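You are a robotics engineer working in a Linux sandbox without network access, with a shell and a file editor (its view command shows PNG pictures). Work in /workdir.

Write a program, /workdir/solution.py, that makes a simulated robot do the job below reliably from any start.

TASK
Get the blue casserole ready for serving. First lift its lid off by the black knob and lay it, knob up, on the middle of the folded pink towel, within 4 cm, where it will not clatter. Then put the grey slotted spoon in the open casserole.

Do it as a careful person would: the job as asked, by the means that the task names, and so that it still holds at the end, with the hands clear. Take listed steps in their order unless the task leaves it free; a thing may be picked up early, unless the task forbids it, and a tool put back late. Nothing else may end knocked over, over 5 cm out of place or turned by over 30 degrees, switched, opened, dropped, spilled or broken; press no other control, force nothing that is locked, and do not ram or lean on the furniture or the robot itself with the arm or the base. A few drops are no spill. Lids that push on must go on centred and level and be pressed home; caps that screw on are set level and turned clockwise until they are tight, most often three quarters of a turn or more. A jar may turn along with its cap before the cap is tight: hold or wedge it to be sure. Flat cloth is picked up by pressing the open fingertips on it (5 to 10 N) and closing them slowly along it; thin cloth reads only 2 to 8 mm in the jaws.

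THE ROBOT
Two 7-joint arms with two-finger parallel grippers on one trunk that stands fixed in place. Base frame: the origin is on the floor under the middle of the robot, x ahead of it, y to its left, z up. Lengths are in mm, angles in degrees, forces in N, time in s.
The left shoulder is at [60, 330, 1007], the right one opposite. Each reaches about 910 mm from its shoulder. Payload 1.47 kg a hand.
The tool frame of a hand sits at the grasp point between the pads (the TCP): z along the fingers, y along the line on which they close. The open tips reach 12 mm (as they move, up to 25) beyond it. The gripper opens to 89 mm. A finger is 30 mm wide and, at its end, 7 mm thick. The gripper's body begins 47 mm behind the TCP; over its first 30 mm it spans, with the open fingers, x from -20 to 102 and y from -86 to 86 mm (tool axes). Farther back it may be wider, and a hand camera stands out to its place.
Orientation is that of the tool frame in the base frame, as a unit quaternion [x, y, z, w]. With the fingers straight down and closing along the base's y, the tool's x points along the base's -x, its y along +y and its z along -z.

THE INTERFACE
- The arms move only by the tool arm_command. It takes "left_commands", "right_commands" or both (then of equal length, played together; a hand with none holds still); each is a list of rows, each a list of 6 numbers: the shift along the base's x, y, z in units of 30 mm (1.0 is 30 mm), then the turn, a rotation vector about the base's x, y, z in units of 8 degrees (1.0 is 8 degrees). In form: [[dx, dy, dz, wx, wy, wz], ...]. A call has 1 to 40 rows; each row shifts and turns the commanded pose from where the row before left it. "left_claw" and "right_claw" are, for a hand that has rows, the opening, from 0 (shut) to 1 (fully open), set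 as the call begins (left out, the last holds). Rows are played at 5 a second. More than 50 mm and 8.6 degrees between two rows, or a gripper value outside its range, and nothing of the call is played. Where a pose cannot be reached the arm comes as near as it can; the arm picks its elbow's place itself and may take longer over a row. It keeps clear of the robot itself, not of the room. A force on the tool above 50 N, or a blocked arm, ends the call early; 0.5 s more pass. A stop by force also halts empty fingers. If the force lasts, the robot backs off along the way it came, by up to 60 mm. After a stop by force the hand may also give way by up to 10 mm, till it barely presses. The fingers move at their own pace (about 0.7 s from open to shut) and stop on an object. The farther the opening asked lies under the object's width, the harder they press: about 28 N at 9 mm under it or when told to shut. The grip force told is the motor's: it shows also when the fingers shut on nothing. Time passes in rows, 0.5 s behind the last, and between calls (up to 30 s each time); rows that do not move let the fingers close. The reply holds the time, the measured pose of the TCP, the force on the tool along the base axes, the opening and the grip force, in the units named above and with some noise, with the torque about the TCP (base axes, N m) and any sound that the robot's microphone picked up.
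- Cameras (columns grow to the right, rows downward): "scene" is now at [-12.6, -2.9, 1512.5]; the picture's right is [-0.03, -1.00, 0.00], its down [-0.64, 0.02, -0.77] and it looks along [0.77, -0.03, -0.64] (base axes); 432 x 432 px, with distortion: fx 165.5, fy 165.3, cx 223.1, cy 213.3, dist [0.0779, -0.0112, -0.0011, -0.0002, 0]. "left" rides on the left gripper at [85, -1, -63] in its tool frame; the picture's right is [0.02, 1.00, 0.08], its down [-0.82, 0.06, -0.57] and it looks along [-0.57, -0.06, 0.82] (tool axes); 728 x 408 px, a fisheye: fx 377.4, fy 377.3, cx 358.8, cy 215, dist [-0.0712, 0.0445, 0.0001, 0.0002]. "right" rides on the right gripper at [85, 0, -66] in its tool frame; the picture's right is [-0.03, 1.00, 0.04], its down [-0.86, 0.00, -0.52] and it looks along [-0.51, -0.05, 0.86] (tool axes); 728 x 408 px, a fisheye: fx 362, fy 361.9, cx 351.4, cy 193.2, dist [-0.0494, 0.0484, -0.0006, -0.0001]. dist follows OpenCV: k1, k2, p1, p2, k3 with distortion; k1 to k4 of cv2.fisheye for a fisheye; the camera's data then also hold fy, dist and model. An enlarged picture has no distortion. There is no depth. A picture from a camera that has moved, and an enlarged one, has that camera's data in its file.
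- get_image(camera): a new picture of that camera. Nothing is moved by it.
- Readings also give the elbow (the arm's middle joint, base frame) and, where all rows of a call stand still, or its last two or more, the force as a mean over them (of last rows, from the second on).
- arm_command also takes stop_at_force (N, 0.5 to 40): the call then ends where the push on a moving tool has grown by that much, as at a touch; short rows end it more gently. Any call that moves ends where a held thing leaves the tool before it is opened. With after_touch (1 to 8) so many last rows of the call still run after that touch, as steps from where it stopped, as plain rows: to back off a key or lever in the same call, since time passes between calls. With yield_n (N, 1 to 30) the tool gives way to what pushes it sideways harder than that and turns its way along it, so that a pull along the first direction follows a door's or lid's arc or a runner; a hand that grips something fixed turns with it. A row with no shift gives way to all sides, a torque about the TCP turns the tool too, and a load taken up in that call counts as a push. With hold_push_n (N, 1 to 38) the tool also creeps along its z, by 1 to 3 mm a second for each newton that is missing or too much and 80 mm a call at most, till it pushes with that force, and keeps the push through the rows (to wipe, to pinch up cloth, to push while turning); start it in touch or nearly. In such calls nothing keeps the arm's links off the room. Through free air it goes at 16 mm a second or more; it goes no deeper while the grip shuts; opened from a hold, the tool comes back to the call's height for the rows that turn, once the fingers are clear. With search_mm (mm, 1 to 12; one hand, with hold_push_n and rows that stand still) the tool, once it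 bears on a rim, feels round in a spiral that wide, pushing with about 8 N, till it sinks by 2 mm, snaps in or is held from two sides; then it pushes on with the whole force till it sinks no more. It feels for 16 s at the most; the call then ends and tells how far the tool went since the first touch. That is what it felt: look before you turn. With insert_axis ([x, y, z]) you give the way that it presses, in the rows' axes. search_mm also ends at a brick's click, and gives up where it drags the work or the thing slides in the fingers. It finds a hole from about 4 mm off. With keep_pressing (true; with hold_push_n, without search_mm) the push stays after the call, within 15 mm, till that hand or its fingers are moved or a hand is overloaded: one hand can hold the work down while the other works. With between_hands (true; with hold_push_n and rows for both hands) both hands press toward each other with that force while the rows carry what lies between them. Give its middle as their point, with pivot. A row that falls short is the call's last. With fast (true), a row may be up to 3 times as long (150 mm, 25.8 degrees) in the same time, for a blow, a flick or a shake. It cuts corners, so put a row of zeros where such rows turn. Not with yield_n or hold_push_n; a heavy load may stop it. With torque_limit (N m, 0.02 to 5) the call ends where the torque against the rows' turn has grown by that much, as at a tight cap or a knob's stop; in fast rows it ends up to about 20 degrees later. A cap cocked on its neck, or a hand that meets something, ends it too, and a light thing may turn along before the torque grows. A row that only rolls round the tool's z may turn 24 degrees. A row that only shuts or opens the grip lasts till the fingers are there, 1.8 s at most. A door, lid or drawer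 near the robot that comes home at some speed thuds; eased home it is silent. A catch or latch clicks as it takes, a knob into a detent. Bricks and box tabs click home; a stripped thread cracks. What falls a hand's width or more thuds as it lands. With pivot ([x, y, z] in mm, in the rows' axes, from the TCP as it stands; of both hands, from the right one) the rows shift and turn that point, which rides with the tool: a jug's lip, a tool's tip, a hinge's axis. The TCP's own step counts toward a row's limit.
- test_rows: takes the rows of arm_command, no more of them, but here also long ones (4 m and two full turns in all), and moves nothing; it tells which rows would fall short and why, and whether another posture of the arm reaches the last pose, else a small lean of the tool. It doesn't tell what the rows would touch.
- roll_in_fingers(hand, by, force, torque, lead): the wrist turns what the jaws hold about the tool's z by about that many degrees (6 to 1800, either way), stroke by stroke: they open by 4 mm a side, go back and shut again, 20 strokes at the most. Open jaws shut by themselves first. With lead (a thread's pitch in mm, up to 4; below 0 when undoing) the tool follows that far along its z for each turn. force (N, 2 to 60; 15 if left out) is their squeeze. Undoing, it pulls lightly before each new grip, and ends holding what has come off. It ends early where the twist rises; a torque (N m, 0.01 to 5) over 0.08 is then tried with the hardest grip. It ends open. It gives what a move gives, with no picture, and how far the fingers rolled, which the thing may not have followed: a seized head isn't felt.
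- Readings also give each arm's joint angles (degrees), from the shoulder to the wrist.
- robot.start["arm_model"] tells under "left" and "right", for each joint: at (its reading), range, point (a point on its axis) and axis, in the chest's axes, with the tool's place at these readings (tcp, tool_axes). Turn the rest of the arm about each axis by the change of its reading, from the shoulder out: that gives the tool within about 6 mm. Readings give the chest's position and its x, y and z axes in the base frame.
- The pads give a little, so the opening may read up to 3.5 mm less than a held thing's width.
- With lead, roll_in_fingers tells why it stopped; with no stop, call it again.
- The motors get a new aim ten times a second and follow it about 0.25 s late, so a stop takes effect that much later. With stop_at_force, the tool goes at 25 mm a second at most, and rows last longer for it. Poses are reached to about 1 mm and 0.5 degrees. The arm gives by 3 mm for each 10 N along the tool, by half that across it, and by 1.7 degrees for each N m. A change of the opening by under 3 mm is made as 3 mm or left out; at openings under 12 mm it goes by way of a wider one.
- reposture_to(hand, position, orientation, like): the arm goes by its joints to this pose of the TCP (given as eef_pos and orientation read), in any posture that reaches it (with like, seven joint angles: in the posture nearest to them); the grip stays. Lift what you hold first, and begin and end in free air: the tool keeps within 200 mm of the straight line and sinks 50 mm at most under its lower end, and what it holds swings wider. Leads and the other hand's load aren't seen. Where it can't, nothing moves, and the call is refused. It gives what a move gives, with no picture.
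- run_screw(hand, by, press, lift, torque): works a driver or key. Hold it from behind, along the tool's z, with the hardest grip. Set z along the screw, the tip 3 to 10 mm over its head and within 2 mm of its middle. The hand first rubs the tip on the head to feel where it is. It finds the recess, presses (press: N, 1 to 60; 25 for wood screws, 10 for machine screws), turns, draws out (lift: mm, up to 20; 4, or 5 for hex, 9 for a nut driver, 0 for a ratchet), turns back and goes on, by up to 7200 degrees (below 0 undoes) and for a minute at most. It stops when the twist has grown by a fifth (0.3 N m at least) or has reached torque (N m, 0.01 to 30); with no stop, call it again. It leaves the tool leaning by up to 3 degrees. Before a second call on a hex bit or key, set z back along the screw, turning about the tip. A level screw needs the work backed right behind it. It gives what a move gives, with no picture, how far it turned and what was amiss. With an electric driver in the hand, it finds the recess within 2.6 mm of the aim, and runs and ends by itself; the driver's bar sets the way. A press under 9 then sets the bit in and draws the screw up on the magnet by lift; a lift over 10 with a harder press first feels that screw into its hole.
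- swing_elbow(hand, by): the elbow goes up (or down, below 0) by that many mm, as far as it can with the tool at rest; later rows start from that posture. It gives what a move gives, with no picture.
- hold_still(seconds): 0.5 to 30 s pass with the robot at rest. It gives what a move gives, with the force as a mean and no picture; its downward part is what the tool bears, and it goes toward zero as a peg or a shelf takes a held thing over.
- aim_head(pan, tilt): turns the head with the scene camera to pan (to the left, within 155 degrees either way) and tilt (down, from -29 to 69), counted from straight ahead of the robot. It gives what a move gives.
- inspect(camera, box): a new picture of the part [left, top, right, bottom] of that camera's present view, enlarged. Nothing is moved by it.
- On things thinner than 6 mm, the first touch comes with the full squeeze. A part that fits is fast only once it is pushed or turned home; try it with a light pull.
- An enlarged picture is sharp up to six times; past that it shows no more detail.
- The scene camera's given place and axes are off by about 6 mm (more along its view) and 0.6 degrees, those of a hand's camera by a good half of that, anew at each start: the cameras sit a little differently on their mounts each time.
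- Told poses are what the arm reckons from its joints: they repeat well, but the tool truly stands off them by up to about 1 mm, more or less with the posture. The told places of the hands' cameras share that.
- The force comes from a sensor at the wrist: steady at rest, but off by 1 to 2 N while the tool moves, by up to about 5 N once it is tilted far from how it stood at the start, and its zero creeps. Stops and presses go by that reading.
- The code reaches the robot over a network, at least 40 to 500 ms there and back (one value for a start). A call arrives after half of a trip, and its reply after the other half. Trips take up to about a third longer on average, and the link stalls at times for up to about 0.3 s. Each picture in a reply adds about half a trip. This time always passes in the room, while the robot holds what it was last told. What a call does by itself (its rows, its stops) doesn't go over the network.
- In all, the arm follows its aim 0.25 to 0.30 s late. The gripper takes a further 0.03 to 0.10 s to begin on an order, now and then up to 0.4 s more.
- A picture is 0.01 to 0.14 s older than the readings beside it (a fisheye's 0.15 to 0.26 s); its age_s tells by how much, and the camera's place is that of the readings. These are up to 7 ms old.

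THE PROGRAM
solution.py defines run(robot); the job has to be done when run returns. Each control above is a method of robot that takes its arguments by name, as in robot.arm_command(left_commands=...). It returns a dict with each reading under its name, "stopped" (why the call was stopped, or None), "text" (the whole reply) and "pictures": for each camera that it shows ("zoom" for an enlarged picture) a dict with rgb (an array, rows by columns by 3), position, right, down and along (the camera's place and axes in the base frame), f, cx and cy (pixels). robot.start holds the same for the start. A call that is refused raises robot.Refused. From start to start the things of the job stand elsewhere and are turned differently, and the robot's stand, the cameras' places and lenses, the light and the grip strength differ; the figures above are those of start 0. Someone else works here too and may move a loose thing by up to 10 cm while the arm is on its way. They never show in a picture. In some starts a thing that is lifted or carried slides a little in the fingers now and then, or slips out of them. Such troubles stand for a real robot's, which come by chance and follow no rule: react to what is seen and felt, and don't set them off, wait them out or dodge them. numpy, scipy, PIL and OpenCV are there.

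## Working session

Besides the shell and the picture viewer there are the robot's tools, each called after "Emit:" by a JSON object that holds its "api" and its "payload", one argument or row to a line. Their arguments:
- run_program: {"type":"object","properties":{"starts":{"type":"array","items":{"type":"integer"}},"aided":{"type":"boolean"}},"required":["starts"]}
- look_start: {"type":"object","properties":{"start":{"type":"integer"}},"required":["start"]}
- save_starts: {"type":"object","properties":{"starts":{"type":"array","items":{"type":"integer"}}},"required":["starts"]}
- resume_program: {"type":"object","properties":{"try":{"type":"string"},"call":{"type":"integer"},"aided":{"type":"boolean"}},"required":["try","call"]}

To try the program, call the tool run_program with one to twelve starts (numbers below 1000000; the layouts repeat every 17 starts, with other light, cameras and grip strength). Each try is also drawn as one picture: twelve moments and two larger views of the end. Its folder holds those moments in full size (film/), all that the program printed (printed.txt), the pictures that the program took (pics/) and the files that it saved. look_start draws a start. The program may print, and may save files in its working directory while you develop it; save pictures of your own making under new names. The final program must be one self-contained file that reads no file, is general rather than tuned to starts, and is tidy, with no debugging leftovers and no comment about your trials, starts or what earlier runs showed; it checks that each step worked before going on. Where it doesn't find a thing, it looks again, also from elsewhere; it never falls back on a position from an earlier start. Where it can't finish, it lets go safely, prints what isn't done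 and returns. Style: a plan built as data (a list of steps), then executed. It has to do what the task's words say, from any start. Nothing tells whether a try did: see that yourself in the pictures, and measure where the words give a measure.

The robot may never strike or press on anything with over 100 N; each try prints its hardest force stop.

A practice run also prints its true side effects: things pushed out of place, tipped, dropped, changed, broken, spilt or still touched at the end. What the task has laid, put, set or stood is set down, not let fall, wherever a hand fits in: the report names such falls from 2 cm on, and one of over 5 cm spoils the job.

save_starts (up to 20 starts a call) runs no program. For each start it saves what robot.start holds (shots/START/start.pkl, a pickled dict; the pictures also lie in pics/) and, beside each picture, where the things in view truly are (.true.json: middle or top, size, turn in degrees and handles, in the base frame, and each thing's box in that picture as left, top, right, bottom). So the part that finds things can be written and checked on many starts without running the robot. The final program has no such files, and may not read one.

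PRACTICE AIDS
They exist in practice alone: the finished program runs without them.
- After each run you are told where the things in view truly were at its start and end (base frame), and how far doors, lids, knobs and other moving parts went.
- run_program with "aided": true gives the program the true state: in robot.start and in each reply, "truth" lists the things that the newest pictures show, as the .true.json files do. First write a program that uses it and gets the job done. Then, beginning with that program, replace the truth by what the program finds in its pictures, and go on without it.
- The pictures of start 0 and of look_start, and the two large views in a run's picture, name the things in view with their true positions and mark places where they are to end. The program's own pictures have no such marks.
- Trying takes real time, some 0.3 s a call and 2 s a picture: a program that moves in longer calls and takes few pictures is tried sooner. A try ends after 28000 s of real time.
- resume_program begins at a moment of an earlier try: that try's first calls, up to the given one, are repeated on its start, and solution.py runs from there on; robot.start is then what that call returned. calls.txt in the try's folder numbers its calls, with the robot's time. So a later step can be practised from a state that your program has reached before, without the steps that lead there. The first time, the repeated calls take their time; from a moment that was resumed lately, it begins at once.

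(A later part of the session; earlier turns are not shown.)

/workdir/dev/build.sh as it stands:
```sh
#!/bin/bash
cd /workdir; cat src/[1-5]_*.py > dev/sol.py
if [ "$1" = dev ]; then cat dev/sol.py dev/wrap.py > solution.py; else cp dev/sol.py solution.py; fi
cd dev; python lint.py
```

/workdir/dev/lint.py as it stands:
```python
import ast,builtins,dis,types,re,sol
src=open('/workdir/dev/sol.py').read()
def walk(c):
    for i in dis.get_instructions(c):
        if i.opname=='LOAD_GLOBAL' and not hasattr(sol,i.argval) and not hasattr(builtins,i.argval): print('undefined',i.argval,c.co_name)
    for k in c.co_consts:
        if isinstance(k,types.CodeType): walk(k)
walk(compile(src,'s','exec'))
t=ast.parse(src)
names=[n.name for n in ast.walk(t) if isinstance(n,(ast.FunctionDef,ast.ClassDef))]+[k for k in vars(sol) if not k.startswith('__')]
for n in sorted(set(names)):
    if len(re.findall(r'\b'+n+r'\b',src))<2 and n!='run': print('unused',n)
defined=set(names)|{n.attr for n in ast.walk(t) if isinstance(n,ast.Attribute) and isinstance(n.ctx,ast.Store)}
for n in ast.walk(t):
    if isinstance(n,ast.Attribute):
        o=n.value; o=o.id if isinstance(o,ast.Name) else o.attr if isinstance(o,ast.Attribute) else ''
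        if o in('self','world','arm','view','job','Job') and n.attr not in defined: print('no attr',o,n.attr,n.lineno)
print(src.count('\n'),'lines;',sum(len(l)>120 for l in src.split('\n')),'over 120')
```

Emit:
{"api": "run_program", "payload": {
  "starts": [2000,2001,2002,2003,2004,2005,2006,2007,2008,2009,2010,2011]
}}

```text
start 2000: the program ran to its end; ended at 129 s after 74 calls; force stops 0; side effects: none; picture: runs/019_start2000/film.png
truly, at the start (base frame, mm): casserole lid middle [714.0, 148.0, 985.0], turned 6.0 degrees; folded hand towel middle [710.0, -210.0, 877.0], turned -175.0 degrees; slotted spoon middle [718.0, 336.0, 862.0], turned -5.0 degrees; casserole middle [714.0, 148.0, 906.0], turned 6.0 degrees
truly, at the end (base frame, mm): casserole lid middle [706.0, -210.0, 936.0], turned -20.0 degrees; folded hand towel middle [709.0, -210.0, 877.0], turned -175.0 degrees; slotted spoon middle [676.0, 159.0, 931.0], turned -9.0 degrees; casserole middle [713.0, 148.0, 906.0], turned 6.0 degrees; pad coffee maker lid latch middle [509.0, 606.0, 1098.0], slid to 0.0 (shut 0.0, open 20.0); pad coffee maker brew button middle [515.0, 603.0, 1068.0], slid to -0.0 (shut 0.0, open 3.0); pad coffee maker lid middle [573.0, 663.0, 1108.0], turned to -0.0 degrees (shut 0.0, open 100.0); water tank middle [613.0, 541.0, 954.0], turned -175.0 degrees; warming plate switch middle [539.0, 552.0, 880.0], slid to 0.0 (shut 0.0, open 20.0); pad coffee maker middle [611.0, 619.0, 975.0], turned -85.0 degrees; coffee pad middle [479.0, 541.0, 854.0], turned -175.0 degrees; coffee jug middle [548.0, 658.0, 932.0], turned -85.0 degrees; coffee pad middle [472.0, 618.0, 854.0], turned -175.0 degrees; spray bottle trigger middle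 [931.0, -405.0, 1076.0], turned to -0.0 degrees (shut 0.0, open 20.0); coffee pad middle [465.0, 696.0, 854.0], turned -175.0 degrees; spray bottle middle [898.0, -419.0, 985.0], turned -157.0 degrees
truly, parts that move: pad coffee maker lid latch slides from 0 (shut) to 20 (open) mm: 0 at the start, 0 to 0 on the way, 0 at the end; pad coffee maker brew button slides from 0 (shut) to 3 (open) mm: -0 at the start, -0 to -0 on the way, -0 at the end; pad coffee maker lid turns from 0 (shut) to 100 (open) degrees: -0 at the start, -0 to -0 on the way, -0 at the end; warming plate switch slides from 0 (shut) to 20 (open) mm: 0 at the start, 0 to 0 on the way, 0 at the end; spray bottle trigger turns from 0 (shut) to 20 (open) degrees: -0 at the start, -0 to -0 on the way, -0 at the end
Done: the lid lies on the towel and the spoon is in the casserole.

start 2001: the program ran to its end; ended at 122 s after 74 calls; force stops 0; side effects: none; picture: runs/019_start2001/film.png
truly, at the start (base frame, mm): casserole lid middle [715.0, 75.0, 984.0], turned -2.0 degrees; folded hand towel middle [722.0, -239.0, 885.0], turned 18.0 degrees; slotted spoon middle [755.0, 248.0, 869.0], turned 5.0 degrees; casserole middle [715.0, 75.0, 910.0], turned -2.0 degrees
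truly, at the end (base frame, mm): casserole lid middle [722.0, -238.0, 941.0], turned -25.0 degrees; folded hand towel middle [722.0, -239.0, 885.0], turned 18.0 degrees; slotted spoon middle [679.0, 79.0, 934.0], turned -10.0 degrees; casserole middle [715.0, 75.0, 910.0], turned -2.0 degrees; pad coffee maker lid latch middle [578.0, 576.0, 1106.0], slid to 0.0 (shut 0.0, open 20.0); pad coffee maker brew button middle [584.0, 572.0, 1076.0], slid to -0.0 (shut 0.0, open 3.0); pad coffee maker lid middle [647.0, 627.0, 1116.0], turned to -0.0 degrees (shut 0.0, open 100.0); water tank middle [677.0, 503.0, 962.0], turned -179.0 degrees; warming plate switch middle [604.0, 520.0, 888.0], slid to 0.0 (shut 0.0, open 20.0); coffee pad middle [545.0, 505.0, 862.0], turned -173.0 degrees; spray bottle trigger middle [911.0, -376.0, 1083.0], turned to -0.0 degrees (shut 0.0, open 20.0); pad coffee maker middle [681.0, 581.0, 983.0], turned -89.0 degrees; coffee jug middle [621.0, 625.0, 940.0], turned -89.0 degrees; coffee pad middle [543.0, 591.0, 862.0], turned -179.0 degrees; spray bottle middle [881.0, -396.0, 993.0], turned -146.0 degrees; coffee pad middle [542.0, 669.0, 862.0], turned -179.0 degrees
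truly, parts that move: pad coffee maker lid latch slides from 0 (shut) to 20 (open) mm: 0 at the start, 0 to 0 on the way, 0 at the end; pad coffee maker brew button slides from 0 (shut) to 3 (open) mm: -0 at the start, -0 to -0 on the way, -0 at the end; pad coffee maker lid turns from 0 (shut) to 100 (open) degrees: -0 at the start, -0 to -0 on the way, -0 at the end; warming plate switch slides from 0 (shut) to 20 (open) mm: 0 at the start, 0 to 0 on the way, 0 at the end; spray bottle trigger turns from 0 (shut) to 20 (open) degrees: -0 at the start, -0 to -0 on the way, -0 at the end
Done: the lid lies on the towel and the spoon is in the casserole.

start 2002: the program ran to its end; ended at 129 s after 76 calls; force stops 0; side effects: none; picture: runs/019_start2002/film.png
truly, at the start (base frame, mm): casserole lid middle [746.0, -1.0, 996.0], turned -159.0 degrees; folded hand towel middle [674.0, -298.0, 892.0], turned 179.0 degrees; slotted spoon middle [653.0, 323.0, 877.0], turned -20.0 degrees; casserole middle [746.0, -1.0, 919.0], turned -159.0 degrees
truly, at the end (base frame, mm): casserole lid middle [670.0, -303.0, 950.0], turned 175.0 degrees; folded hand towel middle [673.0, -298.0, 892.0], turned 179.0 degrees; slotted spoon middle [710.0, 10.0, 944.0], turned -20.0 degrees; casserole middle [746.0, -1.0, 919.0], turned -159.0 degrees; pad coffee maker lid latch middle [568.0, 536.0, 1113.0], slid to 0.0 (shut 0.0, open 20.0); pad coffee maker brew button middle [573.0, 532.0, 1083.0], slid to -0.0 (shut 0.0, open 3.0); pad coffee maker lid middle [638.0, 585.0, 1123.0], turned to -0.0 degrees (shut 0.0, open 100.0); water tank middle [664.0, 459.0, 969.0], turned 179.0 degrees; spray bottle trigger middle [858.0, -447.0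, 1091.0], turned to -0.0 degrees (shut 0.0, open 20.0); coffee pad middle [533.0, 454.0, 869.0], turned 133.0 degrees; pad coffee maker middle [670.0, 537.0, 990.0], turned -91.0 degrees; coffee jug middle [612.0, 584.0, 947.0], turned -91.0 degrees; spray bottle middle [822.0, -448.0, 1000.0], turned -178.0 degrees; coffee pad middle [533.0, 552.0, 869.0], turned 179.0 degrees; coffee pad middle [534.0, 630.0, 869.0], turned 179.0 degrees
truly, parts that move: pad coffee maker lid latch slides from 0 (shut) to 20 (open) mm: 0 at the start, 0 to 0 on the way, 0 at the end; pad coffee maker brew button slides from 0 (shut) to 3 (open) mm: -0 at the start, -0 to -0 on the way, -0 at the end; pad coffee maker lid turns from 0 (shut) to 100 (open) degrees: -0 at the start, -0 to -0 on the way, -0 at the end; warming plate switch slides from 0 (shut) to 20 (open) mm: 0 at the start, 0 to 0 on the way, 0 at the end; spray bottle trigger turns from 0 (shut) to 20 (open) degrees: -0 at the start, -0 to -0 on the way, -0 at the end; hand vacuum power button slides from 0 (shut) to 2 (open) mm: -0 at the start, -0 to -0 on the way, -0 at the end
Done: the lid lies on the towel and the spoon is in the casserole.

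start 2003: the program ran to its end; ended at 192 s after 104 calls; force stops 0; side effects: none; picture: runs/019_start2003/film.png
truly, at the start (base frame, mm): casserole lid middle [547.0, 482.0, 1001.0], turned -44.0 degrees; folded hand towel middle [686.0, 238.0, 893.0], turned -136.0 degrees; slotted spoon middle [268.0, 646.0, 878.0], turned 72.0 degrees; casserole middle [547.0, 482.0, 922.0], turned -44.0 degrees; pad coffee maker lid latch middle [23.0, 755.0, 1115.0], slid to 0.0 (shut 0.0, open 20.0); pad coffee maker brew button middle [30.0, 757.0, 1085.0], slid to -0.0 (shut 0.0, open 3.0); pad coffee maker lid middle [38.0, 840.0, 1124.0], turned to -0.0 degrees (shut 0.0, open 100.0); water tank middle [145.0, 769.0, 971.0], turned -136.0 degrees; pad coffee maker middle [95.0, 829.0, 992.0], turned -46.0 degrees; warming plate switch middle [80.0, 731.0, 896.0], slid to 0.0 (shut 0.0, open 20.0); coffee pad middle [53.0, 670.0, 871.0], turned -133.0 degrees; coffee jug middle [21.0, 821.0, 948.0], turned -46.0 degrees; donated book middle [330.0, 822.0, 1549.0], turned -46.0 degrees; donated book middle [364.0, 787.0, 1550.0], turned -46.0 degrees; donated book middle [349.0, 806.0, 1554.0], turned -46.0 degrees; coffee pad middle [-13.0, 742.0, 871.0], turned -136.0 degrees
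truly, at the end (base frame, mm): casserole lid middle [695.0, 222.0, 952.0], turned -71.0 degrees; folded hand towel middle [686.0, 238.0, 893.0], turned -137.0 degrees; slotted spoon middle [548.0, 445.0, 948.0], turned 89.0 degrees; casserole middle [547.0, 482.0, 922.0], turned -44.0 degrees; water tank middle [145.0, 769.0, 971.0], turned -136.0 degrees; donated book middle [497.0, 659.0, 1551.0], turned -46.0 degrees; donated book middle [451.0, 716.0, 1563.0], turned -46.0 degrees; donated book middle [418.0, 751.0, 1557.0], turned -46.0 degrees; donated book middle [483.0, 679.0, 1565.0], turned -46.0 degrees; donated book middle [468.0, 704.0, 1564.0], turned -46.0 degrees; donated book middle [516.0, 647.0, 1562.0], turned -46.0 degrees; donated book middle [439.0, 734.0, 1565.0], turned -46.0 degrees; donated book middle [364.0, 787.0, 1550.0], turned -46.0 degrees; pad coffee maker brew button middle [30.0, 757.0, 1085.0], slid to -0.0 (shut 0.0, open 3.0); pad coffee maker lid latch middle [23.0, 755.0, 1115.0], slid to 0.0 (shut 0.0, open 20.0); donated book middle [537.0, 632.0, 1565.0], turned -46.0 degrees
truly, parts that move: pad coffee maker lid latch slides from 0 (shut) to 20 (open) mm: 0 at the start, 0 to 0 on the way, 0 at the end; pad coffee maker brew button slides from 0 (shut) to 3 (open) mm: -0 at the start, -0 to -0 on the way, -0 at the end; pad coffee maker lid turns from 0 (shut) to 100 (open) degrees: -0 at the start, -0 to -0 on the way, -0 at the end; warming plate switch slides from 0 (shut) to 20 (open) mm: 0 at the start, 0 to 0 on the way, 0 at the end; spray bottle trigger turns from 0 (shut) to 20 (open) degrees: -0 at the start, -0 to -0 on the way, -0 at the end; hand vacuum power button slides from 0 (shut) to 2 (open) mm: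 -0 at the start, -0 to -0 on the way, -0 at the end
Setback while trying to put the spoon in the casserole: the spoon has slipped out of the fingers
Setback while trying to put the spoon in the casserole: the spoon has slipped out of the fingers
Done: the lid lies on the towel and the spoon is in the casserole.

start 2004: the program ran to its end; ended at 190 s after 111 calls; force stops 0; side effects: none; picture: runs/019_start2004/film.png
truly, at the start (base frame, mm): casserole lid middle [723.0, 59.0, 1003.0], turned 164.0 degrees; folded hand towel middle [729.0, -239.0, 895.0], turned -174.0 degrees; slotted spoon middle [664.0, 301.0, 880.0], turned 19.0 degrees; casserole middle [723.0, 59.0, 924.0], turned 164.0 degrees; pad coffee maker lid latch middle [518.0, 575.0, 1117.0], slid to 0.0 (shut 0.0, open 20.0)
truly, at the end (base frame, mm): casserole lid middle [726.0, -238.0, 954.0], turned 142.0 degrees; folded hand towel middle [729.0, -239.0, 895.0], turned -174.0 degrees; slotted spoon middle [686.0, 74.0, 950.0], turned -21.0 degrees; casserole middle [722.0, 59.0, 924.0], turned 164.0 degrees; pad coffee maker lid latch middle [518.0, 575.0, 1117.0], slid to 0.0 (shut 0.0, open 20.0); pad coffee maker brew button middle [524.0, 572.0, 1087.0], slid to -0.0 (shut 0.0, open 3.0); pad coffee maker lid middle [582.0, 632.0, 1126.0], turned to -0.0 degrees (shut 0.0, open 100.0); water tank middle [623.0, 511.0, 973.0], turned -174.0 degrees; warming plate switch middle [549.0, 521.0, 898.0], slid to 0.0 (shut 0.0, open 20.0); coffee pad middle [488.0, 460.0, 873.0], turned 155.0 degrees; pad coffee maker middle [620.0, 589.0, 994.0], turned -84.0 degrees; spray bottle trigger middle [915.0, -410.0, 1094.0], turned to -0.0 degrees (shut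 0.0, open 20.0); coffee jug middle [556.0, 627.0, 950.0], turned -84.0 degrees; coffee pad middle [481.0, 586.0, 873.0], turned -174.0 degrees; spray bottle middle [916.0, -447.0, 1004.0], turned -89.0 degrees; coffee pad middle [465.0, 681.0, 873.0], turned -178.0 degrees
truly, parts that move: pad coffee maker lid latch slides from 0 (shut) to 20 (open) mm: 0 at the start, 0 to 0 on the way, 0 at the end; pad coffee maker brew button slides from 0 (shut) to 3 (open) mm: -0 at the start, -0 to -0 on the way, -0 at the end; pad coffee maker lid turns from 0 (shut) to 100 (open) degrees: -0 at the start, -0 to -0 on the way, -0 at the end; warming plate switch slides from 0 (shut) to 20 (open) mm: 0 at the start, 0 to 0 on the way, 0 at the end; spray bottle trigger turns from 0 (shut) to 20 (open) degrees: -0 at the start, -0 to -0 on the way, -0 at the end
Setback while trying to put the spoon in the casserole: the spoon has slipped out of the fingers
Done: the lid lies on the towel and the spoon is in the casserole.

start 2005: the program ran to its end; ended at 130 s after 76 calls; force stops 0; side effects: none; picture: runs/019_start2005/film.png
truly, at the start (base frame, mm): casserole lid middle [551.0, 586.0, 1000.0], turned -132.0 degrees; folded hand towel middle [696.0, 319.0, 892.0], turned -133.0 degrees; slotted spoon middle [420.0, 714.0, 877.0], turned -128.0 degrees; casserole middle [551.0, 586.0, 921.0], turned -132.0 degrees
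truly, at the end (base frame, mm): casserole lid middle [697.0, 316.0, 951.0], turned -161.0 degrees; folded hand towel middle [696.0, 319.0, 892.0], turned -133.0 degrees; slotted spoon middle [590.0, 591.0, 946.0], turned -169.0 degrees; casserole middle [551.0, 586.0, 921.0], turned -132.0 degrees; water tank middle [125.0, 817.0, 970.0], turned -133.0 degrees; donated book middle [482.0, 728.0, 1550.0], turned -43.0 degrees; pad coffee maker brew button middle [10.0, 798.0, 1084.0], slid to -0.0 (shut 0.0, open 3.0); donated book middle [467.0, 748.0, 1564.0], turned -43.0 degrees; donated book middle [434.0, 783.0, 1562.0], turned -43.0 degrees; donated book middle [451.0, 771.0, 1563.0], turned -43.0 degrees; donated book middle [502.0, 717.0, 1561.0], turned -43.0 degrees; donated book middle [398.0, 815.0, 1556.0], turned -43.0 degrees; donated book middle [420.0, 799.0, 1564.0], turned -43.0 degrees; donated book middle [524.0, 704.0, 1564.0], turned -43.0 degrees; donated book middle [342.0, 848.0, 1549.0], turned -43.0 degrees; donated book middle [542.0, 685.0, 1558.0], turned -43.0 degrees
truly, parts that move: spray bottle trigger turns from 0 (shut) to 20 (open) degrees: -0 at the start, -0 to -0 on the way, -0 at the end; pad coffee maker lid latch slides from 0 (shut) to 20 (open) mm: 0 at the start, 0 to 0 on the way, 0 at the end; pad coffee maker brew button slides from 0 (shut) to 3 (open) mm: -0 at the start, -0 to -0 on the way, -0 at the end; pad coffee maker lid turns from 0 (shut) to 100 (open) degrees: -0 at the start, -0 to -0 on the way, -0 at the end; warming plate switch slides from 0 (shut) to 20 (open) mm: 0 at the start, 0 to 0 on the way, 0 at the end
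Done: the lid lies on the towel and the spoon is in the casserole.

start 2006: the program ran to its end; ended at 139 s after 74 calls; force stops 0; side effects: none; picture: runs/019_start2006/film.png
truly, at the start (base frame, mm): casserole lid middle [631.0, -4.0, 986.0], turned -163.0 degrees; folded hand towel middle [667.0, -314.0, 885.0], turned 179.0 degrees; slotted spoon middle [616.0, 260.0, 870.0], turned -164.0 degrees; casserole middle [631.0, -4.0, 912.0], turned -163.0 degrees; pad coffee maker lid latch middle [555.0, 519.0, 1107.0], slid to 0.0 (shut 0.0, open 20.0); pad coffee maker brew button middle [561.0, 515.0, 1077.0], slid to -0.0 (shut 0.0, open 3.0)
truly, at the end (base frame, mm): casserole lid middle [661.0, -318.0, 942.0], turned 171.0 degrees; folded hand towel middle [667.0, -314.0, 885.0], turned 179.0 degrees; slotted spoon middle [662.0, -24.0, 935.0], turned 150.0 degrees; casserole middle [631.0, -4.0, 912.0], turned -163.0 degrees; pad coffee maker lid latch middle [555.0, 519.0, 1107.0], slid to 0.0 (shut 0.0, open 20.0); pad coffee maker brew button middle [561.0, 515.0, 1077.0], slid to -0.0 (shut 0.0, open 3.0); pad coffee maker lid middle [625.0, 569.0, 1116.0], turned to -0.0 degrees (shut 0.0, open 100.0); water tank middle [652.0, 443.0, 963.0], turned 179.0 degrees; spray bottle trigger middle [780.0, -471.0, 1084.0], turned to -0.0 degrees (shut 0.0, open 20.0); warming plate switch middle [579.0, 462.0, 888.0], slid to 0.0 (shut 0.0, open 20.0); pad coffee maker middle [658.0, 521.0, 984.0], turned -91.0 degrees; coffee pad middle [519.0, 457.0, 863.0], turned 179.0 degrees; coffee jug middle [599.0, 567.0, 940.0], turned -91.0 degrees; coffee pad middle [520.0, 535.0, 863.0], turned 179.0 degrees; spray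 bottle middle [773.0, -507.0, 994.0], turned -101.0 degrees; coffee pad middle [521.0, 613.0, 863.0], turned 179.0 degrees
truly, parts that move: pad coffee maker lid latch slides from 0 (shut) to 20 (open) mm: 0 at the start, 0 to 0 on the way, 0 at the end; pad coffee maker brew button slides from 0 (shut) to 3 (open) mm: -0 at the start, -0 to -0 on the way, -0 at the end; pad coffee maker lid turns from 0 (shut) to 100 (open) degrees: -0 at the start, -0 to -0 on the way, -0 at the end; warming plate switch slides from 0 (shut) to 20 (open) mm: 0 at the start, 0 to 0 on the way, 0 at the end; spray bottle trigger turns from 0 (shut) to 20 (open) degrees: -0 at the start, -0 to -0 on the way, -0 at the end; hand vacuum power button slides from 0 (shut) to 2 (open) mm: -0 at the start, -0 to -0 on the way, -0 at the end
Done: the lid lies on the towel and the spoon is in the casserole.

start 2007: the program ran to its end; ended at 146 s after 76 calls; force stops 0; side effects: none; picture: runs/019_start2007/film.png
truly, at the start (base frame, mm): casserole lid middle [627.0, 28.0, 988.0], turned -8.0 degrees; folded hand towel middle [661.0, -276.0, 880.0], turned -177.0 degrees; slotted spoon middle [575.0, 244.0, 865.0], turned 18.0 degrees; casserole middle [627.0, 28.0, 909.0], turned -8.0 degrees
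truly, at the end (base frame, mm): casserole lid middle [659.0, -276.0, 939.0], turned -35.0 degrees; folded hand towel middle [661.0, -276.0, 880.0], turned -177.0 degrees; slotted spoon middle [588.0, 32.0, 934.0], turned 1.0 degrees; casserole middle [627.0, 28.0, 909.0], turned -8.0 degrees; pad coffee maker lid latch middle [487.0, 546.0, 1101.0], slid to 0.0 (shut 0.0, open 20.0); pad coffee maker brew button middle [493.0, 543.0, 1071.0], slid to -0.0 (shut 0.0, open 3.0); pad coffee maker lid middle [553.0, 601.0, 1111.0], turned to -0.0 degrees (shut 0.0, open 100.0); water tank middle [589.0, 478.0, 957.0], turned -177.0 degrees; pad coffee maker middle [590.0, 556.0, 978.0], turned -87.0 degrees; warming plate switch middle [515.0, 492.0, 883.0], slid to 0.0 (shut 0.0, open 20.0); coffee jug middle [528.0, 598.0, 935.0], turned -87.0 degrees; coffee pad middle [452.0, 471.0, 857.0], turned -170.0 degrees; spray bottle trigger middle [890.0, -473.0, 1079.0], turned to -0.0 degrees (shut 0.0, open 20.0); coffee pad middle [451.0, 560.0, 857.0], turned -177.0 degrees; spray bottle middle [855.0, -485.0, 988.0], turned -161.0 degrees; coffee pad middle [449.0, 658.0, 857.0], turned -157.0 degrees
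truly, parts that move: pad coffee maker lid latch slides from 0 (shut) to 20 (open) mm: 0 at the start, 0 to 0 on the way, 0 at the end; pad coffee maker brew button slides from 0 (shut) to 3 (open) mm: -0 at the start, -0 to -0 on the way, -0 at the end; pad coffee maker lid turns from 0 (shut) to 100 (open) degrees: -0 at the start, -0 to -0 on the way, -0 at the end; warming plate switch slides from 0 (shut) to 20 (open) mm: 0 at the start, 0 to 0 on the way, 0 at the end; spray bottle trigger turns from 0 (shut) to 20 (open) degrees: -0 at the start, -0 to -0 on the way, -0 at the end; hand vacuum power button slides from 0 (shut) to 2 (open) mm: -0 at the start, -0 to -0 on the way, -0 at the end
Done: the lid lies on the towel and the spoon is in the casserole.

start 2008: the program ran to its end; ended at 76 s after 34 calls; force stops 0; side effects: none; picture: runs/019_start2008/film.png
truly, at the start (base frame, mm): casserole lid middle [784.0, 65.0, 995.0], turned 92.0 degrees; folded hand towel middle [659.0, -240.0, 889.0], turned 90.0 degrees; slotted spoon middle [589.0, 282.0, 874.0], turned 172.0 degrees; casserole middle [784.0, 65.0, 917.0], turned 92.0 degrees; pad coffee maker lid latch middle [496.0, 556.0, 1110.0], slid to 0.0 (shut 0.0, open 20.0); pad coffee maker brew button middle [502.0, 553.0, 1081.0], slid to -0.0 (shut 0.0, open 3.0); coffee pad middle [466.0, 461.0, 867.0], turned 177.0 degrees
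truly, at the end (base frame, mm): casserole lid middle [784.0, 65.0, 995.0], turned 92.0 degrees; folded hand towel middle [659.0, -240.0, 889.0], turned 90.0 degrees; slotted spoon middle [589.0, 282.0, 874.0], turned 172.0 degrees; casserole middle [784.0, 65.0, 917.0], turned 92.0 degrees; spray bottle trigger middle [838.0, -454.0, 1088.0], turned to -0.0 degrees (shut 0.0, open 20.0); spray bottle middle [855.0, -486.0, 997.0], turned -62.0 degrees; donated book middle [818.0, -129.0, 1548.0], turned -87.0 degrees; donated book middle [822.0, -177.0, 1557.0], turned -87.0 degrees; donated book middle [820.0, -154.0, 1557.0], turned -87.0 degrees; donated book middle [821.0, -99.0, 1555.0], turned -87.0 degrees; donated book middle [807.0, -53.0, 1550.0], turned -87.0 degrees
truly, parts that move: pad coffee maker lid latch slides from 0 (shut) to 20 (open) mm: 0 at the start, 0 to 0 on the way, 0 at the end; pad coffee maker brew button slides from 0 (shut) to 3 (open) mm: -0 at the start, -0 to -0 on the way, -0 at the end; spray bottle trigger turns from 0 (shut) to 20 (open) degrees: -0 at the start, -0 to -0 on the way, -0 at the end
Setback while trying to lay the lid on the middle of the towel: the left arm fell short
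Setback while trying to lay the lid on the middle of the towel: the left arm fell short
Setback while trying to lay the lid on the middle of the towel: the left arm fell short
Setback while trying to lay the lid on the middle of the towel: the left arm fell short
Setback while trying to lay the lid on the middle of the towel: the left arm fell short
Setback while trying to lay the lid on the middle of the towel: the left arm fell short
Setback while trying to lay the lid on the middle of the towel: the left arm fell short
Setback while trying to lay the lid on the middle of the towel: the left arm fell short
Setback while trying to lay the lid on the middle of the towel: the left arm fell short
Not done: lay the lid on the middle of the towel; put the spoon in the casserole; see that the lid is still on the towel; take the hands clear

start 2009: the program ran to its end; ended at 142 s after 76 calls; force stops 0; side effects: none; picture: runs/019_start2009/film.png
truly, at the start (base frame, mm): casserole lid middle [634.0, 54.0, 992.0], turned 101.0 degrees; folded hand towel middle [652.0, -279.0, 883.0], turned -95.0 degrees; slotted spoon middle [741.0, 281.0, 868.0], turned -19.0 degrees; casserole middle [634.0, 54.0, 912.0], turned 101.0 degrees
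truly, at the end (base frame, mm): casserole lid middle [652.0, -281.0, 942.0], turned 72.0 degrees; folded hand towel middle [651.0, -279.0, 883.0], turned -95.0 degrees; slotted spoon middle [598.0, 66.0, 937.0], turned -21.0 degrees; casserole middle [634.0, 54.0, 912.0], turned 101.0 degrees; pad coffee maker lid latch middle [552.0, 561.0, 1104.0], slid to 0.0 (shut 0.0, open 20.0); pad coffee maker brew button middle [558.0, 557.0, 1074.0], slid to -0.0 (shut 0.0, open 3.0); pad coffee maker lid middle [621.0, 611.0, 1114.0], turned to -0.0 degrees (shut 0.0, open 100.0); water tank middle [649.0, 486.0, 960.0], turned 180.0 degrees; warming plate switch middle [577.0, 504.0, 886.0], slid to 0.0 (shut 0.0, open 20.0); pad coffee maker middle [655.0, 564.0, 981.0], turned -90.0 degrees; coffee pad middle [517.0, 499.0, 860.0], turned 180.0 degrees; coffee jug middle [596.0, 609.0, 938.0], turned -90.0 degrees; spray bottle trigger middle [887.0, -462.0, 1082.0], turned to -0.0 degrees (shut 0.0, open 20.0); coffee pad middle [517.0, 577.0, 860.0], turned 180.0 degrees; spray bottle middle [861.0, -488.0, 991.0], turned -135.0 degrees; coffee pad middle [517.0, 655.0, 860.0], turned 180.0 degrees
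truly, parts that move: pad coffee maker lid latch slides from 0 (shut) to 20 (open) mm: 0 at the start, 0 to 0 on the way, 0 at the end; pad coffee maker brew button slides from 0 (shut) to 3 (open) mm: -0 at the start, -0 to -0 on the way, -0 at the end; pad coffee maker lid turns from 0 (shut) to 100 (open) degrees: -0 at the start, -0 to -0 on the way, -0 at the end; warming plate switch slides from 0 (shut) to 20 (open) mm: 0 at the start, 0 to 0 on the way, 0 at the end; spray bottle trigger turns from 0 (shut) to 20 (open) degrees: -0 at the start, -0 to -0 on the way, -0 at the end; hand vacuum power button slides from 0 (shut) to 2 (open) mm: -0 at the start, -0 to -0 on the way, -0 at the end
Done: the lid lies on the towel and the spoon is in the casserole.

start 2010: the program ran to its end; ended at 129 s after 76 calls; force stops 0; side effects: none; picture: runs/019_start2010/film.png
truly, at the start (base frame, mm): casserole lid middle [710.0, 21.0, 1002.0], turned 2.0 degrees; folded hand towel middle [637.0, -240.0, 894.0], turned 177.0 degrees; slotted spoon middle [608.0, 215.0, 879.0], turned 2.0 degrees; casserole middle [710.0, 21.0, 923.0], turned 2.0 degrees
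truly, at the end (base frame, mm): casserole lid middle [634.0, -241.0, 953.0], turned -18.0 degrees; folded hand towel middle [637.0, -240.0, 894.0], turned 177.0 degrees; slotted spoon middle [674.0, 35.0, 948.0], turned -20.0 degrees; casserole middle [710.0, 21.0, 923.0], turned 2.0 degrees; pad coffee maker lid latch middle [484.0, 547.0, 1115.0], slid to 0.0 (shut 0.0, open 20.0); pad coffee maker brew button middle [490.0, 544.0, 1085.0], slid to -0.0 (shut 0.0, open 3.0); pad coffee maker lid middle [550.0, 602.0, 1125.0], turned to -0.0 degrees (shut 0.0, open 100.0); water tank middle [587.0, 479.0, 971.0], turned -176.0 degrees; pad coffee maker middle [587.0, 557.0, 992.0], turned -86.0 degrees; warming plate switch middle [513.0, 492.0, 897.0], slid to 0.0 (shut 0.0, open 20.0); spray bottle trigger middle [831.0, -491.0, 1093.0], turned to -0.0 degrees (shut 0.0, open 20.0); coffee jug middle [525.0, 598.0, 949.0], turned -86.0 degrees; coffee pad middle [453.0, 482.0, 871.0], turned -176.0 degrees; spray bottle middle [798.0, -506.0, 1002.0], turned -156.0 degrees; coffee pad middle [448.0, 560.0, 871.0], turned -176.0 degrees; coffee pad middle [443.0, 638.0, 871.0], turned -176.0 degrees
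truly, parts that move: pad coffee maker lid latch slides from 0 (shut) to 20 (open) mm: 0 at the start, 0 to 0 on the way, 0 at the end; pad coffee maker brew button slides from 0 (shut) to 3 (open) mm: -0 at the start, -0 to -0 on the way, -0 at the end; pad coffee maker lid turns from 0 (shut) to 100 (open) degrees: -0 at the start, -0 to -0 on the way, -0 at the end; warming plate switch slides from 0 (shut) to 20 (open) mm: 0 at the start, 0 to 0 on the way, 0 at the end; spray bottle trigger turns from 0 (shut) to 20 (open) degrees: -0 at the start, -0 to -0 on the way, -0 at the end; hand vacuum power button slides from 0 (shut) to 2 (open) mm: -0 at the start, -0 to -0 on the way, -0 at the end
Done: the lid lies on the towel and the spoon is in the casserole.

start 2011: the program ran to its end; ended at 202 s after 112 calls; force stops 0; side effects: none; picture: runs/019_start2011/film.png
truly, at the start (base frame, mm): casserole lid middle [792.0, -127.0, 994.0], turned -4.0 degrees; folded hand towel middle [622.0, -373.0, 884.0], turned -4.0 degrees; slotted spoon middle [739.0, 185.0, 869.0], turned 152.0 degrees; casserole middle [792.0, -127.0, 914.0], turned -4.0 degrees; pad coffee maker lid latch middle [597.0, 466.0, 1105.0], slid to 0.0 (shut 0.0, open 20.0); pad coffee maker brew button middle [602.0, 462.0, 1075.0], slid to -0.0 (shut 0.0, open 3.0)
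truly, at the end (base frame, mm): casserole lid middle [622.0, -370.0, 943.0], turned -24.0 degrees; folded hand towel middle [621.0, -373.0, 884.0], turned -4.0 degrees; slotted spoon middle [822.0, -102.0, 939.0], turned -139.0 degrees; casserole middle [792.0, -127.0, 914.0], turned -4.0 degrees; pad coffee maker brew button middle [602.0, 462.0, 1075.0], slid to -0.0 (shut 0.0, open 3.0); pad coffee maker lid middle [670.0, 510.0, 1115.0], turned to -0.0 degrees (shut 0.0, open 100.0); water tank middle [688.0, 383.0, 961.0], turned 175.0 degrees; warming plate switch middle [617.0, 407.0, 887.0], slid to 0.0 (shut 0.0, open 20.0); pad coffee maker middle [700.0, 460.0, 982.0], turned -95.0 degrees; coffee jug middle [645.0, 510.0, 939.0], turned -95.0 degrees; coffee pad middle [555.0, 395.0, 861.0], turned 159.0 degrees; spray bottle trigger middle [808.0, -509.0, 1083.0], turned to -0.0 degrees (shut 0.0, open 20.0); coffee pad middle [563.0, 484.0, 861.0], turned 175.0 degrees; spray bottle middle [776.0, -526.0, 992.0], turned -152.0 degrees; coffee pad middle [570.0, 562.0, 861.0], turned 175.0 degrees; donated book middle [815.0, -260.0, 1543.0], turned -95.0 degrees
truly, parts that move: pad coffee maker lid latch slides from 0 (shut) to 20 (open) mm: 0 at the start, 0 to 0 on the way, 0 at the end; pad coffee maker brew button slides from 0 (shut) to 3 (open) mm: -0 at the start, -0 to -0 on the way, -0 at the end; pad coffee maker lid turns from 0 (shut) to 100 (open) degrees: -0 at the start, -0 to -0 on the way, -0 at the end; warming plate switch slides from 0 (shut) to 20 (open) mm: 0 at the start, 0 to 0 on the way, 0 at the end; spray bottle trigger turns from 0 (shut) to 20 (open) degrees: -0 at the start, -0 to -0 on the way, -0 at the end
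Setback while trying to put the spoon in the casserole: the spoon has slipped out of the fingers
Done: the lid lies on the towel and the spoon is in the casserole.
```

View /workdir/runs/019_start2008/film.png

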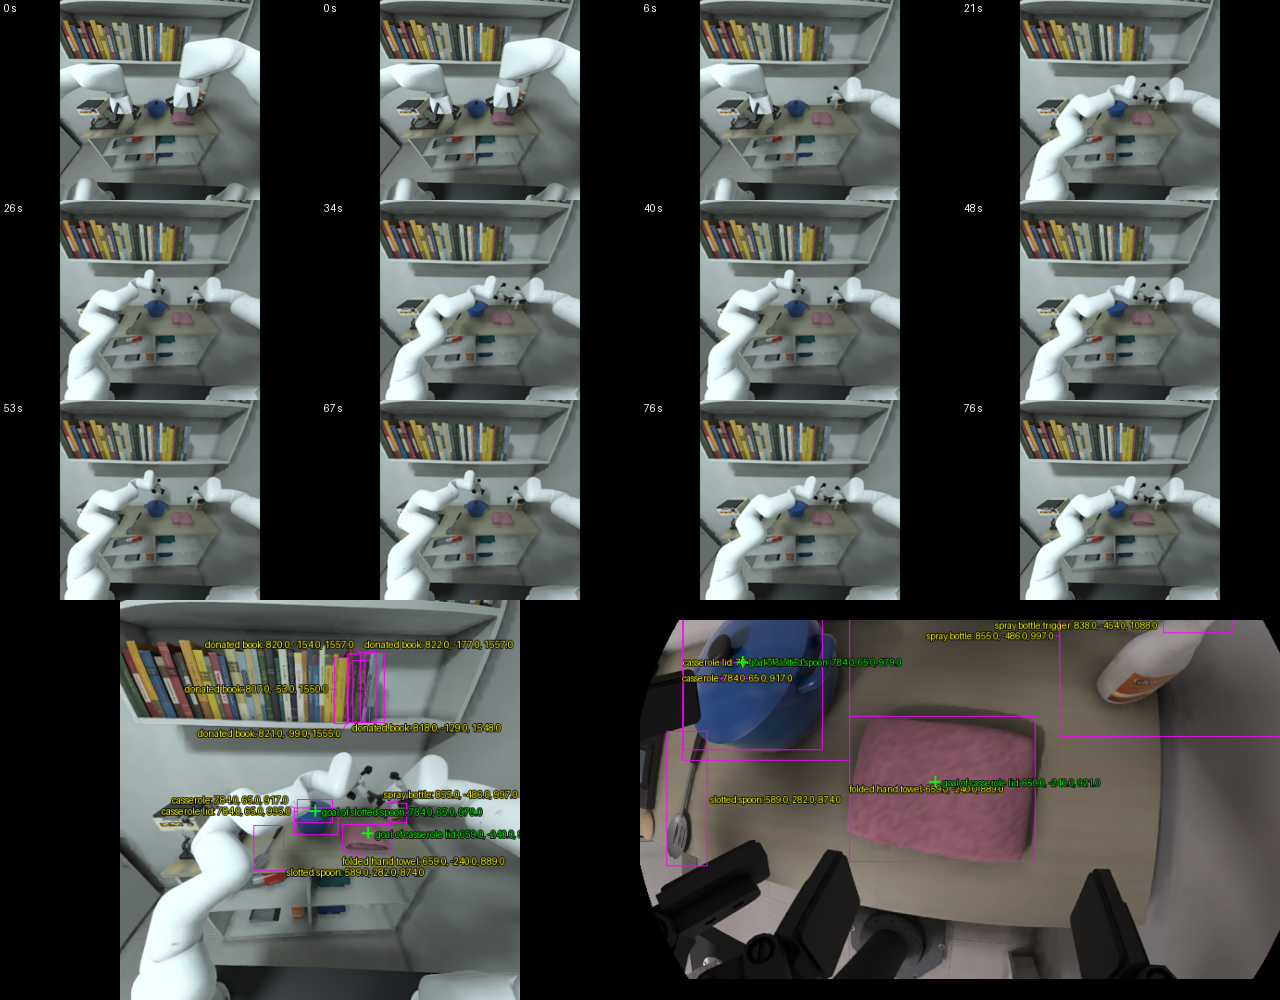

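```bash
cd /workdir && cut -c1-260 runs/019_start2008/calls.txt | head -40; ls runs/019_start2008/pics; dev/build.sh dev
```

```text
1 0.2 s get_image
2 0.9 s get_image
3 1.6 s get_image
4 5.9 s reposture_to
5 9.8 s reposture_to
6 12.8 s arm_command
7 13.2 s get_image
8 15.7 s arm_command
9 16.1 s get_image
10 20.9 s arm_command
11 24.5 s arm_command
12 26.2 s arm_command
13 26.7 s get_image
14 29.3 s arm_command
15 29.7 s get_image
16 34.3 s arm_command
17 38.0 s arm_command
18 39.8 s arm_command
19 40.2 s get_image
20 42.8 s arm_command
21 43.2 s get_image
22 47.9 s arm_command
23 51.4 s arm_command
24 53.2 s arm_command
25 53.8 s get_image
26 56.5 s arm_command
27 57.0 s get_image
28 61.8 s arm_command
29 65.3 s arm_command
30 67.2 s arm_command
31 67.6 s get_image
32 70.2 s arm_command
33 70.8 s get_image
34 75.6 s arm_command
000_left.json
000_left.png
000_right.json
000_right.png
000_scene.json
000_scene.png
001_scene.json
001_scene.png
002_left.json
002_left.png
003_right.json
003_right.png
009_left.json
009_left.png
011_left.json
011_left.png
017_left.json
017_left.png
019_left.json
019_left.png
025_left.json
025_left.png
027_left.json
027_left.png
033_left.json
033_left.png
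035_left.json
035_left.png
041_left.json
041_left.png
043_left.json
043_left.png
1594 lines; 0 over 120
```

Emit:
{"api": "run_program", "payload": {
  "starts": [2008],
  "aided": true
}}

```text
start 2008: the program ran to its end; ended at 75 s after 34 calls; force stops 0; side effects: none; picture: runs/020_start2008/film.png
truly, at the start (base frame, mm): casserole lid middle [784.0, 65.0, 995.0], turned 92.0 degrees; folded hand towel middle [659.0, -240.0, 889.0], turned 90.0 degrees; slotted spoon middle [589.0, 282.0, 874.0], turned 172.0 degrees; casserole middle [784.0, 65.0, 917.0], turned 92.0 degrees; pad coffee maker lid latch middle [496.0, 556.0, 1110.0], slid to 0.0 (shut 0.0, open 20.0); pad coffee maker brew button middle [502.0, 553.0, 1081.0], slid to -0.0 (shut 0.0, open 3.0); coffee pad middle [466.0, 461.0, 867.0], turned 177.0 degrees
truly, at the end (base frame, mm): casserole lid middle [784.0, 65.0, 995.0], turned 92.0 degrees; folded hand towel middle [659.0, -240.0, 889.0], turned 90.0 degrees; slotted spoon middle [589.0, 282.0, 874.0], turned 172.0 degrees; casserole middle [784.0, 65.0, 917.0], turned 92.0 degrees; spray bottle trigger middle [838.0, -454.0, 1088.0], turned to -0.0 degrees (shut 0.0, open 20.0); spray bottle middle [855.0, -486.0, 997.0], turned -62.0 degrees; donated book middle [818.0, -129.0, 1548.0], turned -87.0 degrees; donated book middle [822.0, -177.0, 1557.0], turned -87.0 degrees; donated book middle [820.0, -154.0, 1557.0], turned -87.0 degrees; donated book middle [807.0, -53.0, 1550.0], turned -87.0 degrees; donated book middle [821.0, -99.0, 1555.0], turned -87.0 degrees
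truly, parts that move: pad coffee maker lid latch slides from 0 (shut) to 20 (open) mm: 0 at the start, 0 to 0 on the way, 0 at the end; pad coffee maker brew button slides from 0 (shut) to 3 (open) mm: -0 at the start, -0 to -0 on the way, -0 at the end; spray bottle trigger turns from 0 (shut) to 20 (open) degrees: -0 at the start, -0 to -0 on the way, -0 at the end
Setback while trying to lay the lid on the middle of the towel: the left arm fell short
Setback while trying to lay the lid on the middle of the towel: the left arm fell short
Setback while trying to lay the lid on the middle of the towel: the left arm fell short
Setback while trying to lay the lid on the middle of the towel: the left arm fell short
Setback while trying to lay the lid on the middle of the towel: the left arm fell short
Setback while trying to lay the lid on the middle of the towel: the left arm fell short
Setback while trying to lay the lid on the middle of the towel: the left arm fell short
Setback while trying to lay the lid on the middle of the towel: the left arm fell short
Setback while trying to lay the lid on the middle of the towel: the left arm fell short
Not done: lay the lid on the middle of the towel; put the spoon in the casserole; see that the lid is still on the towel; take the hands clear
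```

```bash
cd /workdir && head -40 runs/020_start2008/log.txt | cut -c1-420; cat dev/mc.py
```

```text
>> things_sighted
    1 get_image {'camera': 'scene'}
    2 get_image {'camera': 'left'}
    3 get_image {'camera': 'right'}
      . find_towel towel (679,-240,893) y91 (226,162)  cpu 0.1
  < things_sighted True cpu 0.4
      EST  pot (814,63,837) R122.2 y0 knob (814,63,995) sl0 towel (679,-240,893) y91 (226,162) off (0,0,0) (0,0,0) (0,0,0)
      TRUE pot (784,65) 863.0 R 120.0 y 92.0 knob (784,65,1018) sl 0 towel (659,-240,889) y 90.0 spoon (690,267,871) 172.0 0 [863.0, 885.0]
>> arms_deployed
  < arms_deployed False cpu 0.0
      EST  pot (814,63,837) R122.2 y0 knob (814,63,995) sl0 towel (679,-240,893) y91 (226,162) off (0,0,0) (0,0,0) (0,0,0)
      TRUE pot (784,65) 863.0 R 120.0 y 92.0 knob (784,65,1018) sl 0 towel (659,-240,889) y 90.0 spoon (690,267,871) 172.0 0 [863.0, 885.0]
>> deploy_arms
    4 t5.9 r n0  (598.7,-288.6,1146.7) q (5,-12,-0,114,0,45,0) el (50,-331,1305) F (0.2,-0.6,-0.7) T (0.08,-0.04,0.10) w 88.8  
    5 t9.8 l n0  (616.0,133.5,1147.2) q (24,-2,-5,104,-0,46,0) el (98,318,1302) F (0.0,-0.3,-0.1) T (0.03,-0.01,0.03) w 88.8  
  < deploy_arms  cpu 0.0
      EST  pot (814,63,837) R122.2 y0 knob (814,63,995) sl0 towel (679,-240,893) y91 (226,162) off (0,0,0) (0,0,0) (0,0,0)
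      TRUE pot (784,65) 863.0 R 120.0 y 92.0 knob (784,65,1018) sl 0 towel (659,-240,889) y 90.0 spoon (690,267,871) 172.0 0 [863.0, 885.0]
>> arms_deployed
  < arms_deployed True cpu 0.0
      EST  pot (814,63,837) R122.2 y0 knob (814,63,995) sl0 towel (679,-240,893) y91 (226,162) off (0,0,0) (0,0,0) (0,0,0)
      TRUE pot (784,65) 863.0 R 120.0 y 92.0 knob (784,65,1018) sl 0 towel (659,-240,889) y 90.0 spoon (690,267,871) 172.0 0 [863.0, 885.0]
>> lid_on_towel
    6 t12.8 l n10  (751.8,42.5,1143.5) q (23,29,1,66,-4,47,5) el (233,257,1238) F (-0.3,-0.5,0.0) T (0.05,-0.04,0.07) w 88.8  ["left joints allow a turn about the tool's z of: [190.0, -180.0]"]
    7 get_image {'camera': 'left'}
    8 t15.7 l n7  (777.4,119.0,1144.1) q (14,29,2,66,2,47,-4) el (240,282,1239) F (-0.4,-0.4,0.2) T (0.05,-0.02,0.07) w 88.8  ["left joints allow a turn about the tool's z of: [180.0, -190.0]"]
    9 get_image {'camera': 'left'}
      . knob_fit (785.1,62.3,1015.9)  cpu 0.0
    10 t20.9 l n17  (628.4,-177.7,1165.4) q (35,31,10,61,-6,46,2) el (215,210,1231) F (6.1,10.5,0.5) T (-0.39,0.32,-0.49) w 86.7  ["left joints allow a turn about the tool's z of: [190.0, -180.0]"]
      EST  pot (785,62,859) R121.5 y92 knob (785,62,1016) sl0 towel (679,-240,893) y91 (226,162) off (0,0,0) (0,0,0) (0,0,0)
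      TRUE pot (784,65) 863.0 R 120.0 y 92.0 knob (784,65,1018) sl 0 towel (659,-240,889) y 90.0 spoon (690,267,871) 172.0 0 [863.0, 885.0]
## Setback while trying to lay the lid on the middle of the towel: the left arm fell short
>> let_go
  < let_go  cpu 0.0
      EST  pot (785,62,859) R121.5 y92 knob (785,62,1016) sl0 towel (679,-240,893) y91 (226,162) off (0,0,0) (0,0,0) (0,0,0)
      TRUE pot (784,65) 863.0 R 120.0 y 92.0 knob (784,65,1018) sl 0 towel (659,-240,889) y 90.0 spoon (690,267,871) 172.0 0 [863.0, 885.0]
>> lid_on_towel
    11 t24.5 l n13  (721.9,32.4,1167.1) q (24,26,2,64,-5,54,7) el (221,257,1247) F (-0.4,-0.4,0.4) T (0.05,-0.02,0.05) w 88.8  ["left joints allow a turn about the tool's z of: [190.0, -180.0]"]
      EST  pot (785,62,859) R121.5 y92 knob (785,62,1016) sl0 towel (679,-240,893) y91 (226,162) off (0,0,0) (0,0,0) (0,0,0)
      TRUE pot (784,65) 863.0 R 120.0 y 92.0 knob (784,65,1018) sl 0 towel (659,-240,889) y 90.0 spoon (690,267,871) 172.0 0 [863.0, 885.0]
from rv import *
import time
def setup(s):
    d=pickle.load(open(f'../shots/{s}/start.pkl','rb')); T=geo.truth(s)
    rd=dict(d); arms=[Arm(types.SimpleNamespace(start=d),h,rd) for h in('left','right')]
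    w=World(); c=T['casserole']; w.pot=np.array([*c['centre'][:2],c['foot_top_z'][0]]); w.radius=T['casserole lid']['size'][0]/2; w.pot_yaw=c['yaw']; w.covered=False
    t=T['folded hand towel']; w.towel=Towel(at_height(t['centre'],w.table+56),t['yaw'],USUAL_TOWEL); w.lid=pose(w.towel.middle+UP*LID_DEPTH*w.radius)
    sp=T['slotted spoon']; w.spoon=pose(at_height(sp['handles'][0],w.table+9),turned(sp['yaw']))
    runs=[f for f in sorted(glob.glob('../runs/0[1-9]*_start*/views.pkl')) if int(f.split('start')[1].split('/')[0])%17==s]
    for f in runs[::-1]:
        r=R(f.split('/')[-2]); ks=list(r.v); ns=[n for n in r.v if r.v[n][4]['spoon'] is not None]
        if len(ns)>1 and r.v[ns[0]][1]=='scene' and ks[0]==1: w.clutter=r.world(ns[1]).clutter; break
    w.note_spoon(w.spoon)
    arms=[a for a in arms if abs(bearing(w.pot-a.shoulder))<48]
    return w,arms
def put(a,q):
    t=a.forward(q)[0]; a.readings[a.side+'_joint angles']=q; a.readings[a.side+'_eef_pos']=t[:3,3]; a.readings[a.side+'_orientation']=Rotation.from_matrix(t[:3,:3]).as_quat()
def ready(w,arms):
    for a in arms:
        a.home_yaw=max(bearing(w.pot),4.); put(a,a.solve(np.array([a.home_yaw*a.hinges[0,2],-10,0,110,0,45,0]),a.home(w.table)))
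    a=min(arms,key=lambda a:apart(a.shoulder,spoon_middle(w.spoon)))
    q=a.trace([a.viewpoint(spoon_middle(w.spoon),w.table+VIEW_HEIGHT) if a.viewpoint.__code__.co_varnames[2]=='height' else a.viewpoint(spoon_middle(w.spoon),w)])
    if q is None: print('no view')
    else: put(a,q[-1])
    return {b:np.zeros(len(HOLDS.tool))+3*(b is not a) for b in arms}
def show(w,c):
    if c is None: return 'NONE'
    h=HOLDS.tool[c.hold]
    return '%s along %4.0f tilt %3.0f lean %3.0f flip %d yaw %4.0f->%4.0f slope %2.0f room %3.0f cost %.0f %s'%(c.arm.side[0],h[0,3],np.degrees(np.arcsin(h[0,2])),np.degrees(np.arcsin(h[2,1])),h[1,1]>0,bearing(w.spoon[:3,0]),bearing(c.down[0][:3,0]),slant(c.down[0]),c.room,c.cost,'' if slant(c.down[-1])>5 else 'RELAY %s'%c.down[-1][:2,3])
if __name__=='__main__':
    N=int(sys.argv[1]); rng=np.random.default_rng(1)
    for s in map(int,sys.argv[2:] or range(17)):
        w,arms=setup(s); t=time.time(); print(s,show(w,plan_carry(w,ready(w,arms))),'%.1fs'%(time.time()-t),flush=True)
        s0=w.spoon; wall=w.wall; k=0
        while k<N:
            w.spoon=s0; mid=spoon_middle(s0)
            sp=(pose(mid+heading(rng.uniform(0,360))*rng.uniform(40,100),turned(rng.uniform(-25,25)))@pose(-mid)@s0)
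            if w.gaps(*spoon_balls(sp),[(w.pot,0,0.9*w.radius,w.rim)]).min()<0.5 or apart(spoon_middle(sp),w.pot)<125: continue
            k+=1; w.spoon=sp; c=plan_carry(w,ready(w,arms))
            if c is None or c.room<5 or HOLDS.cost[c.hold]>6: print('     ',sp[:2,3],show(w,c),flush=True)
```

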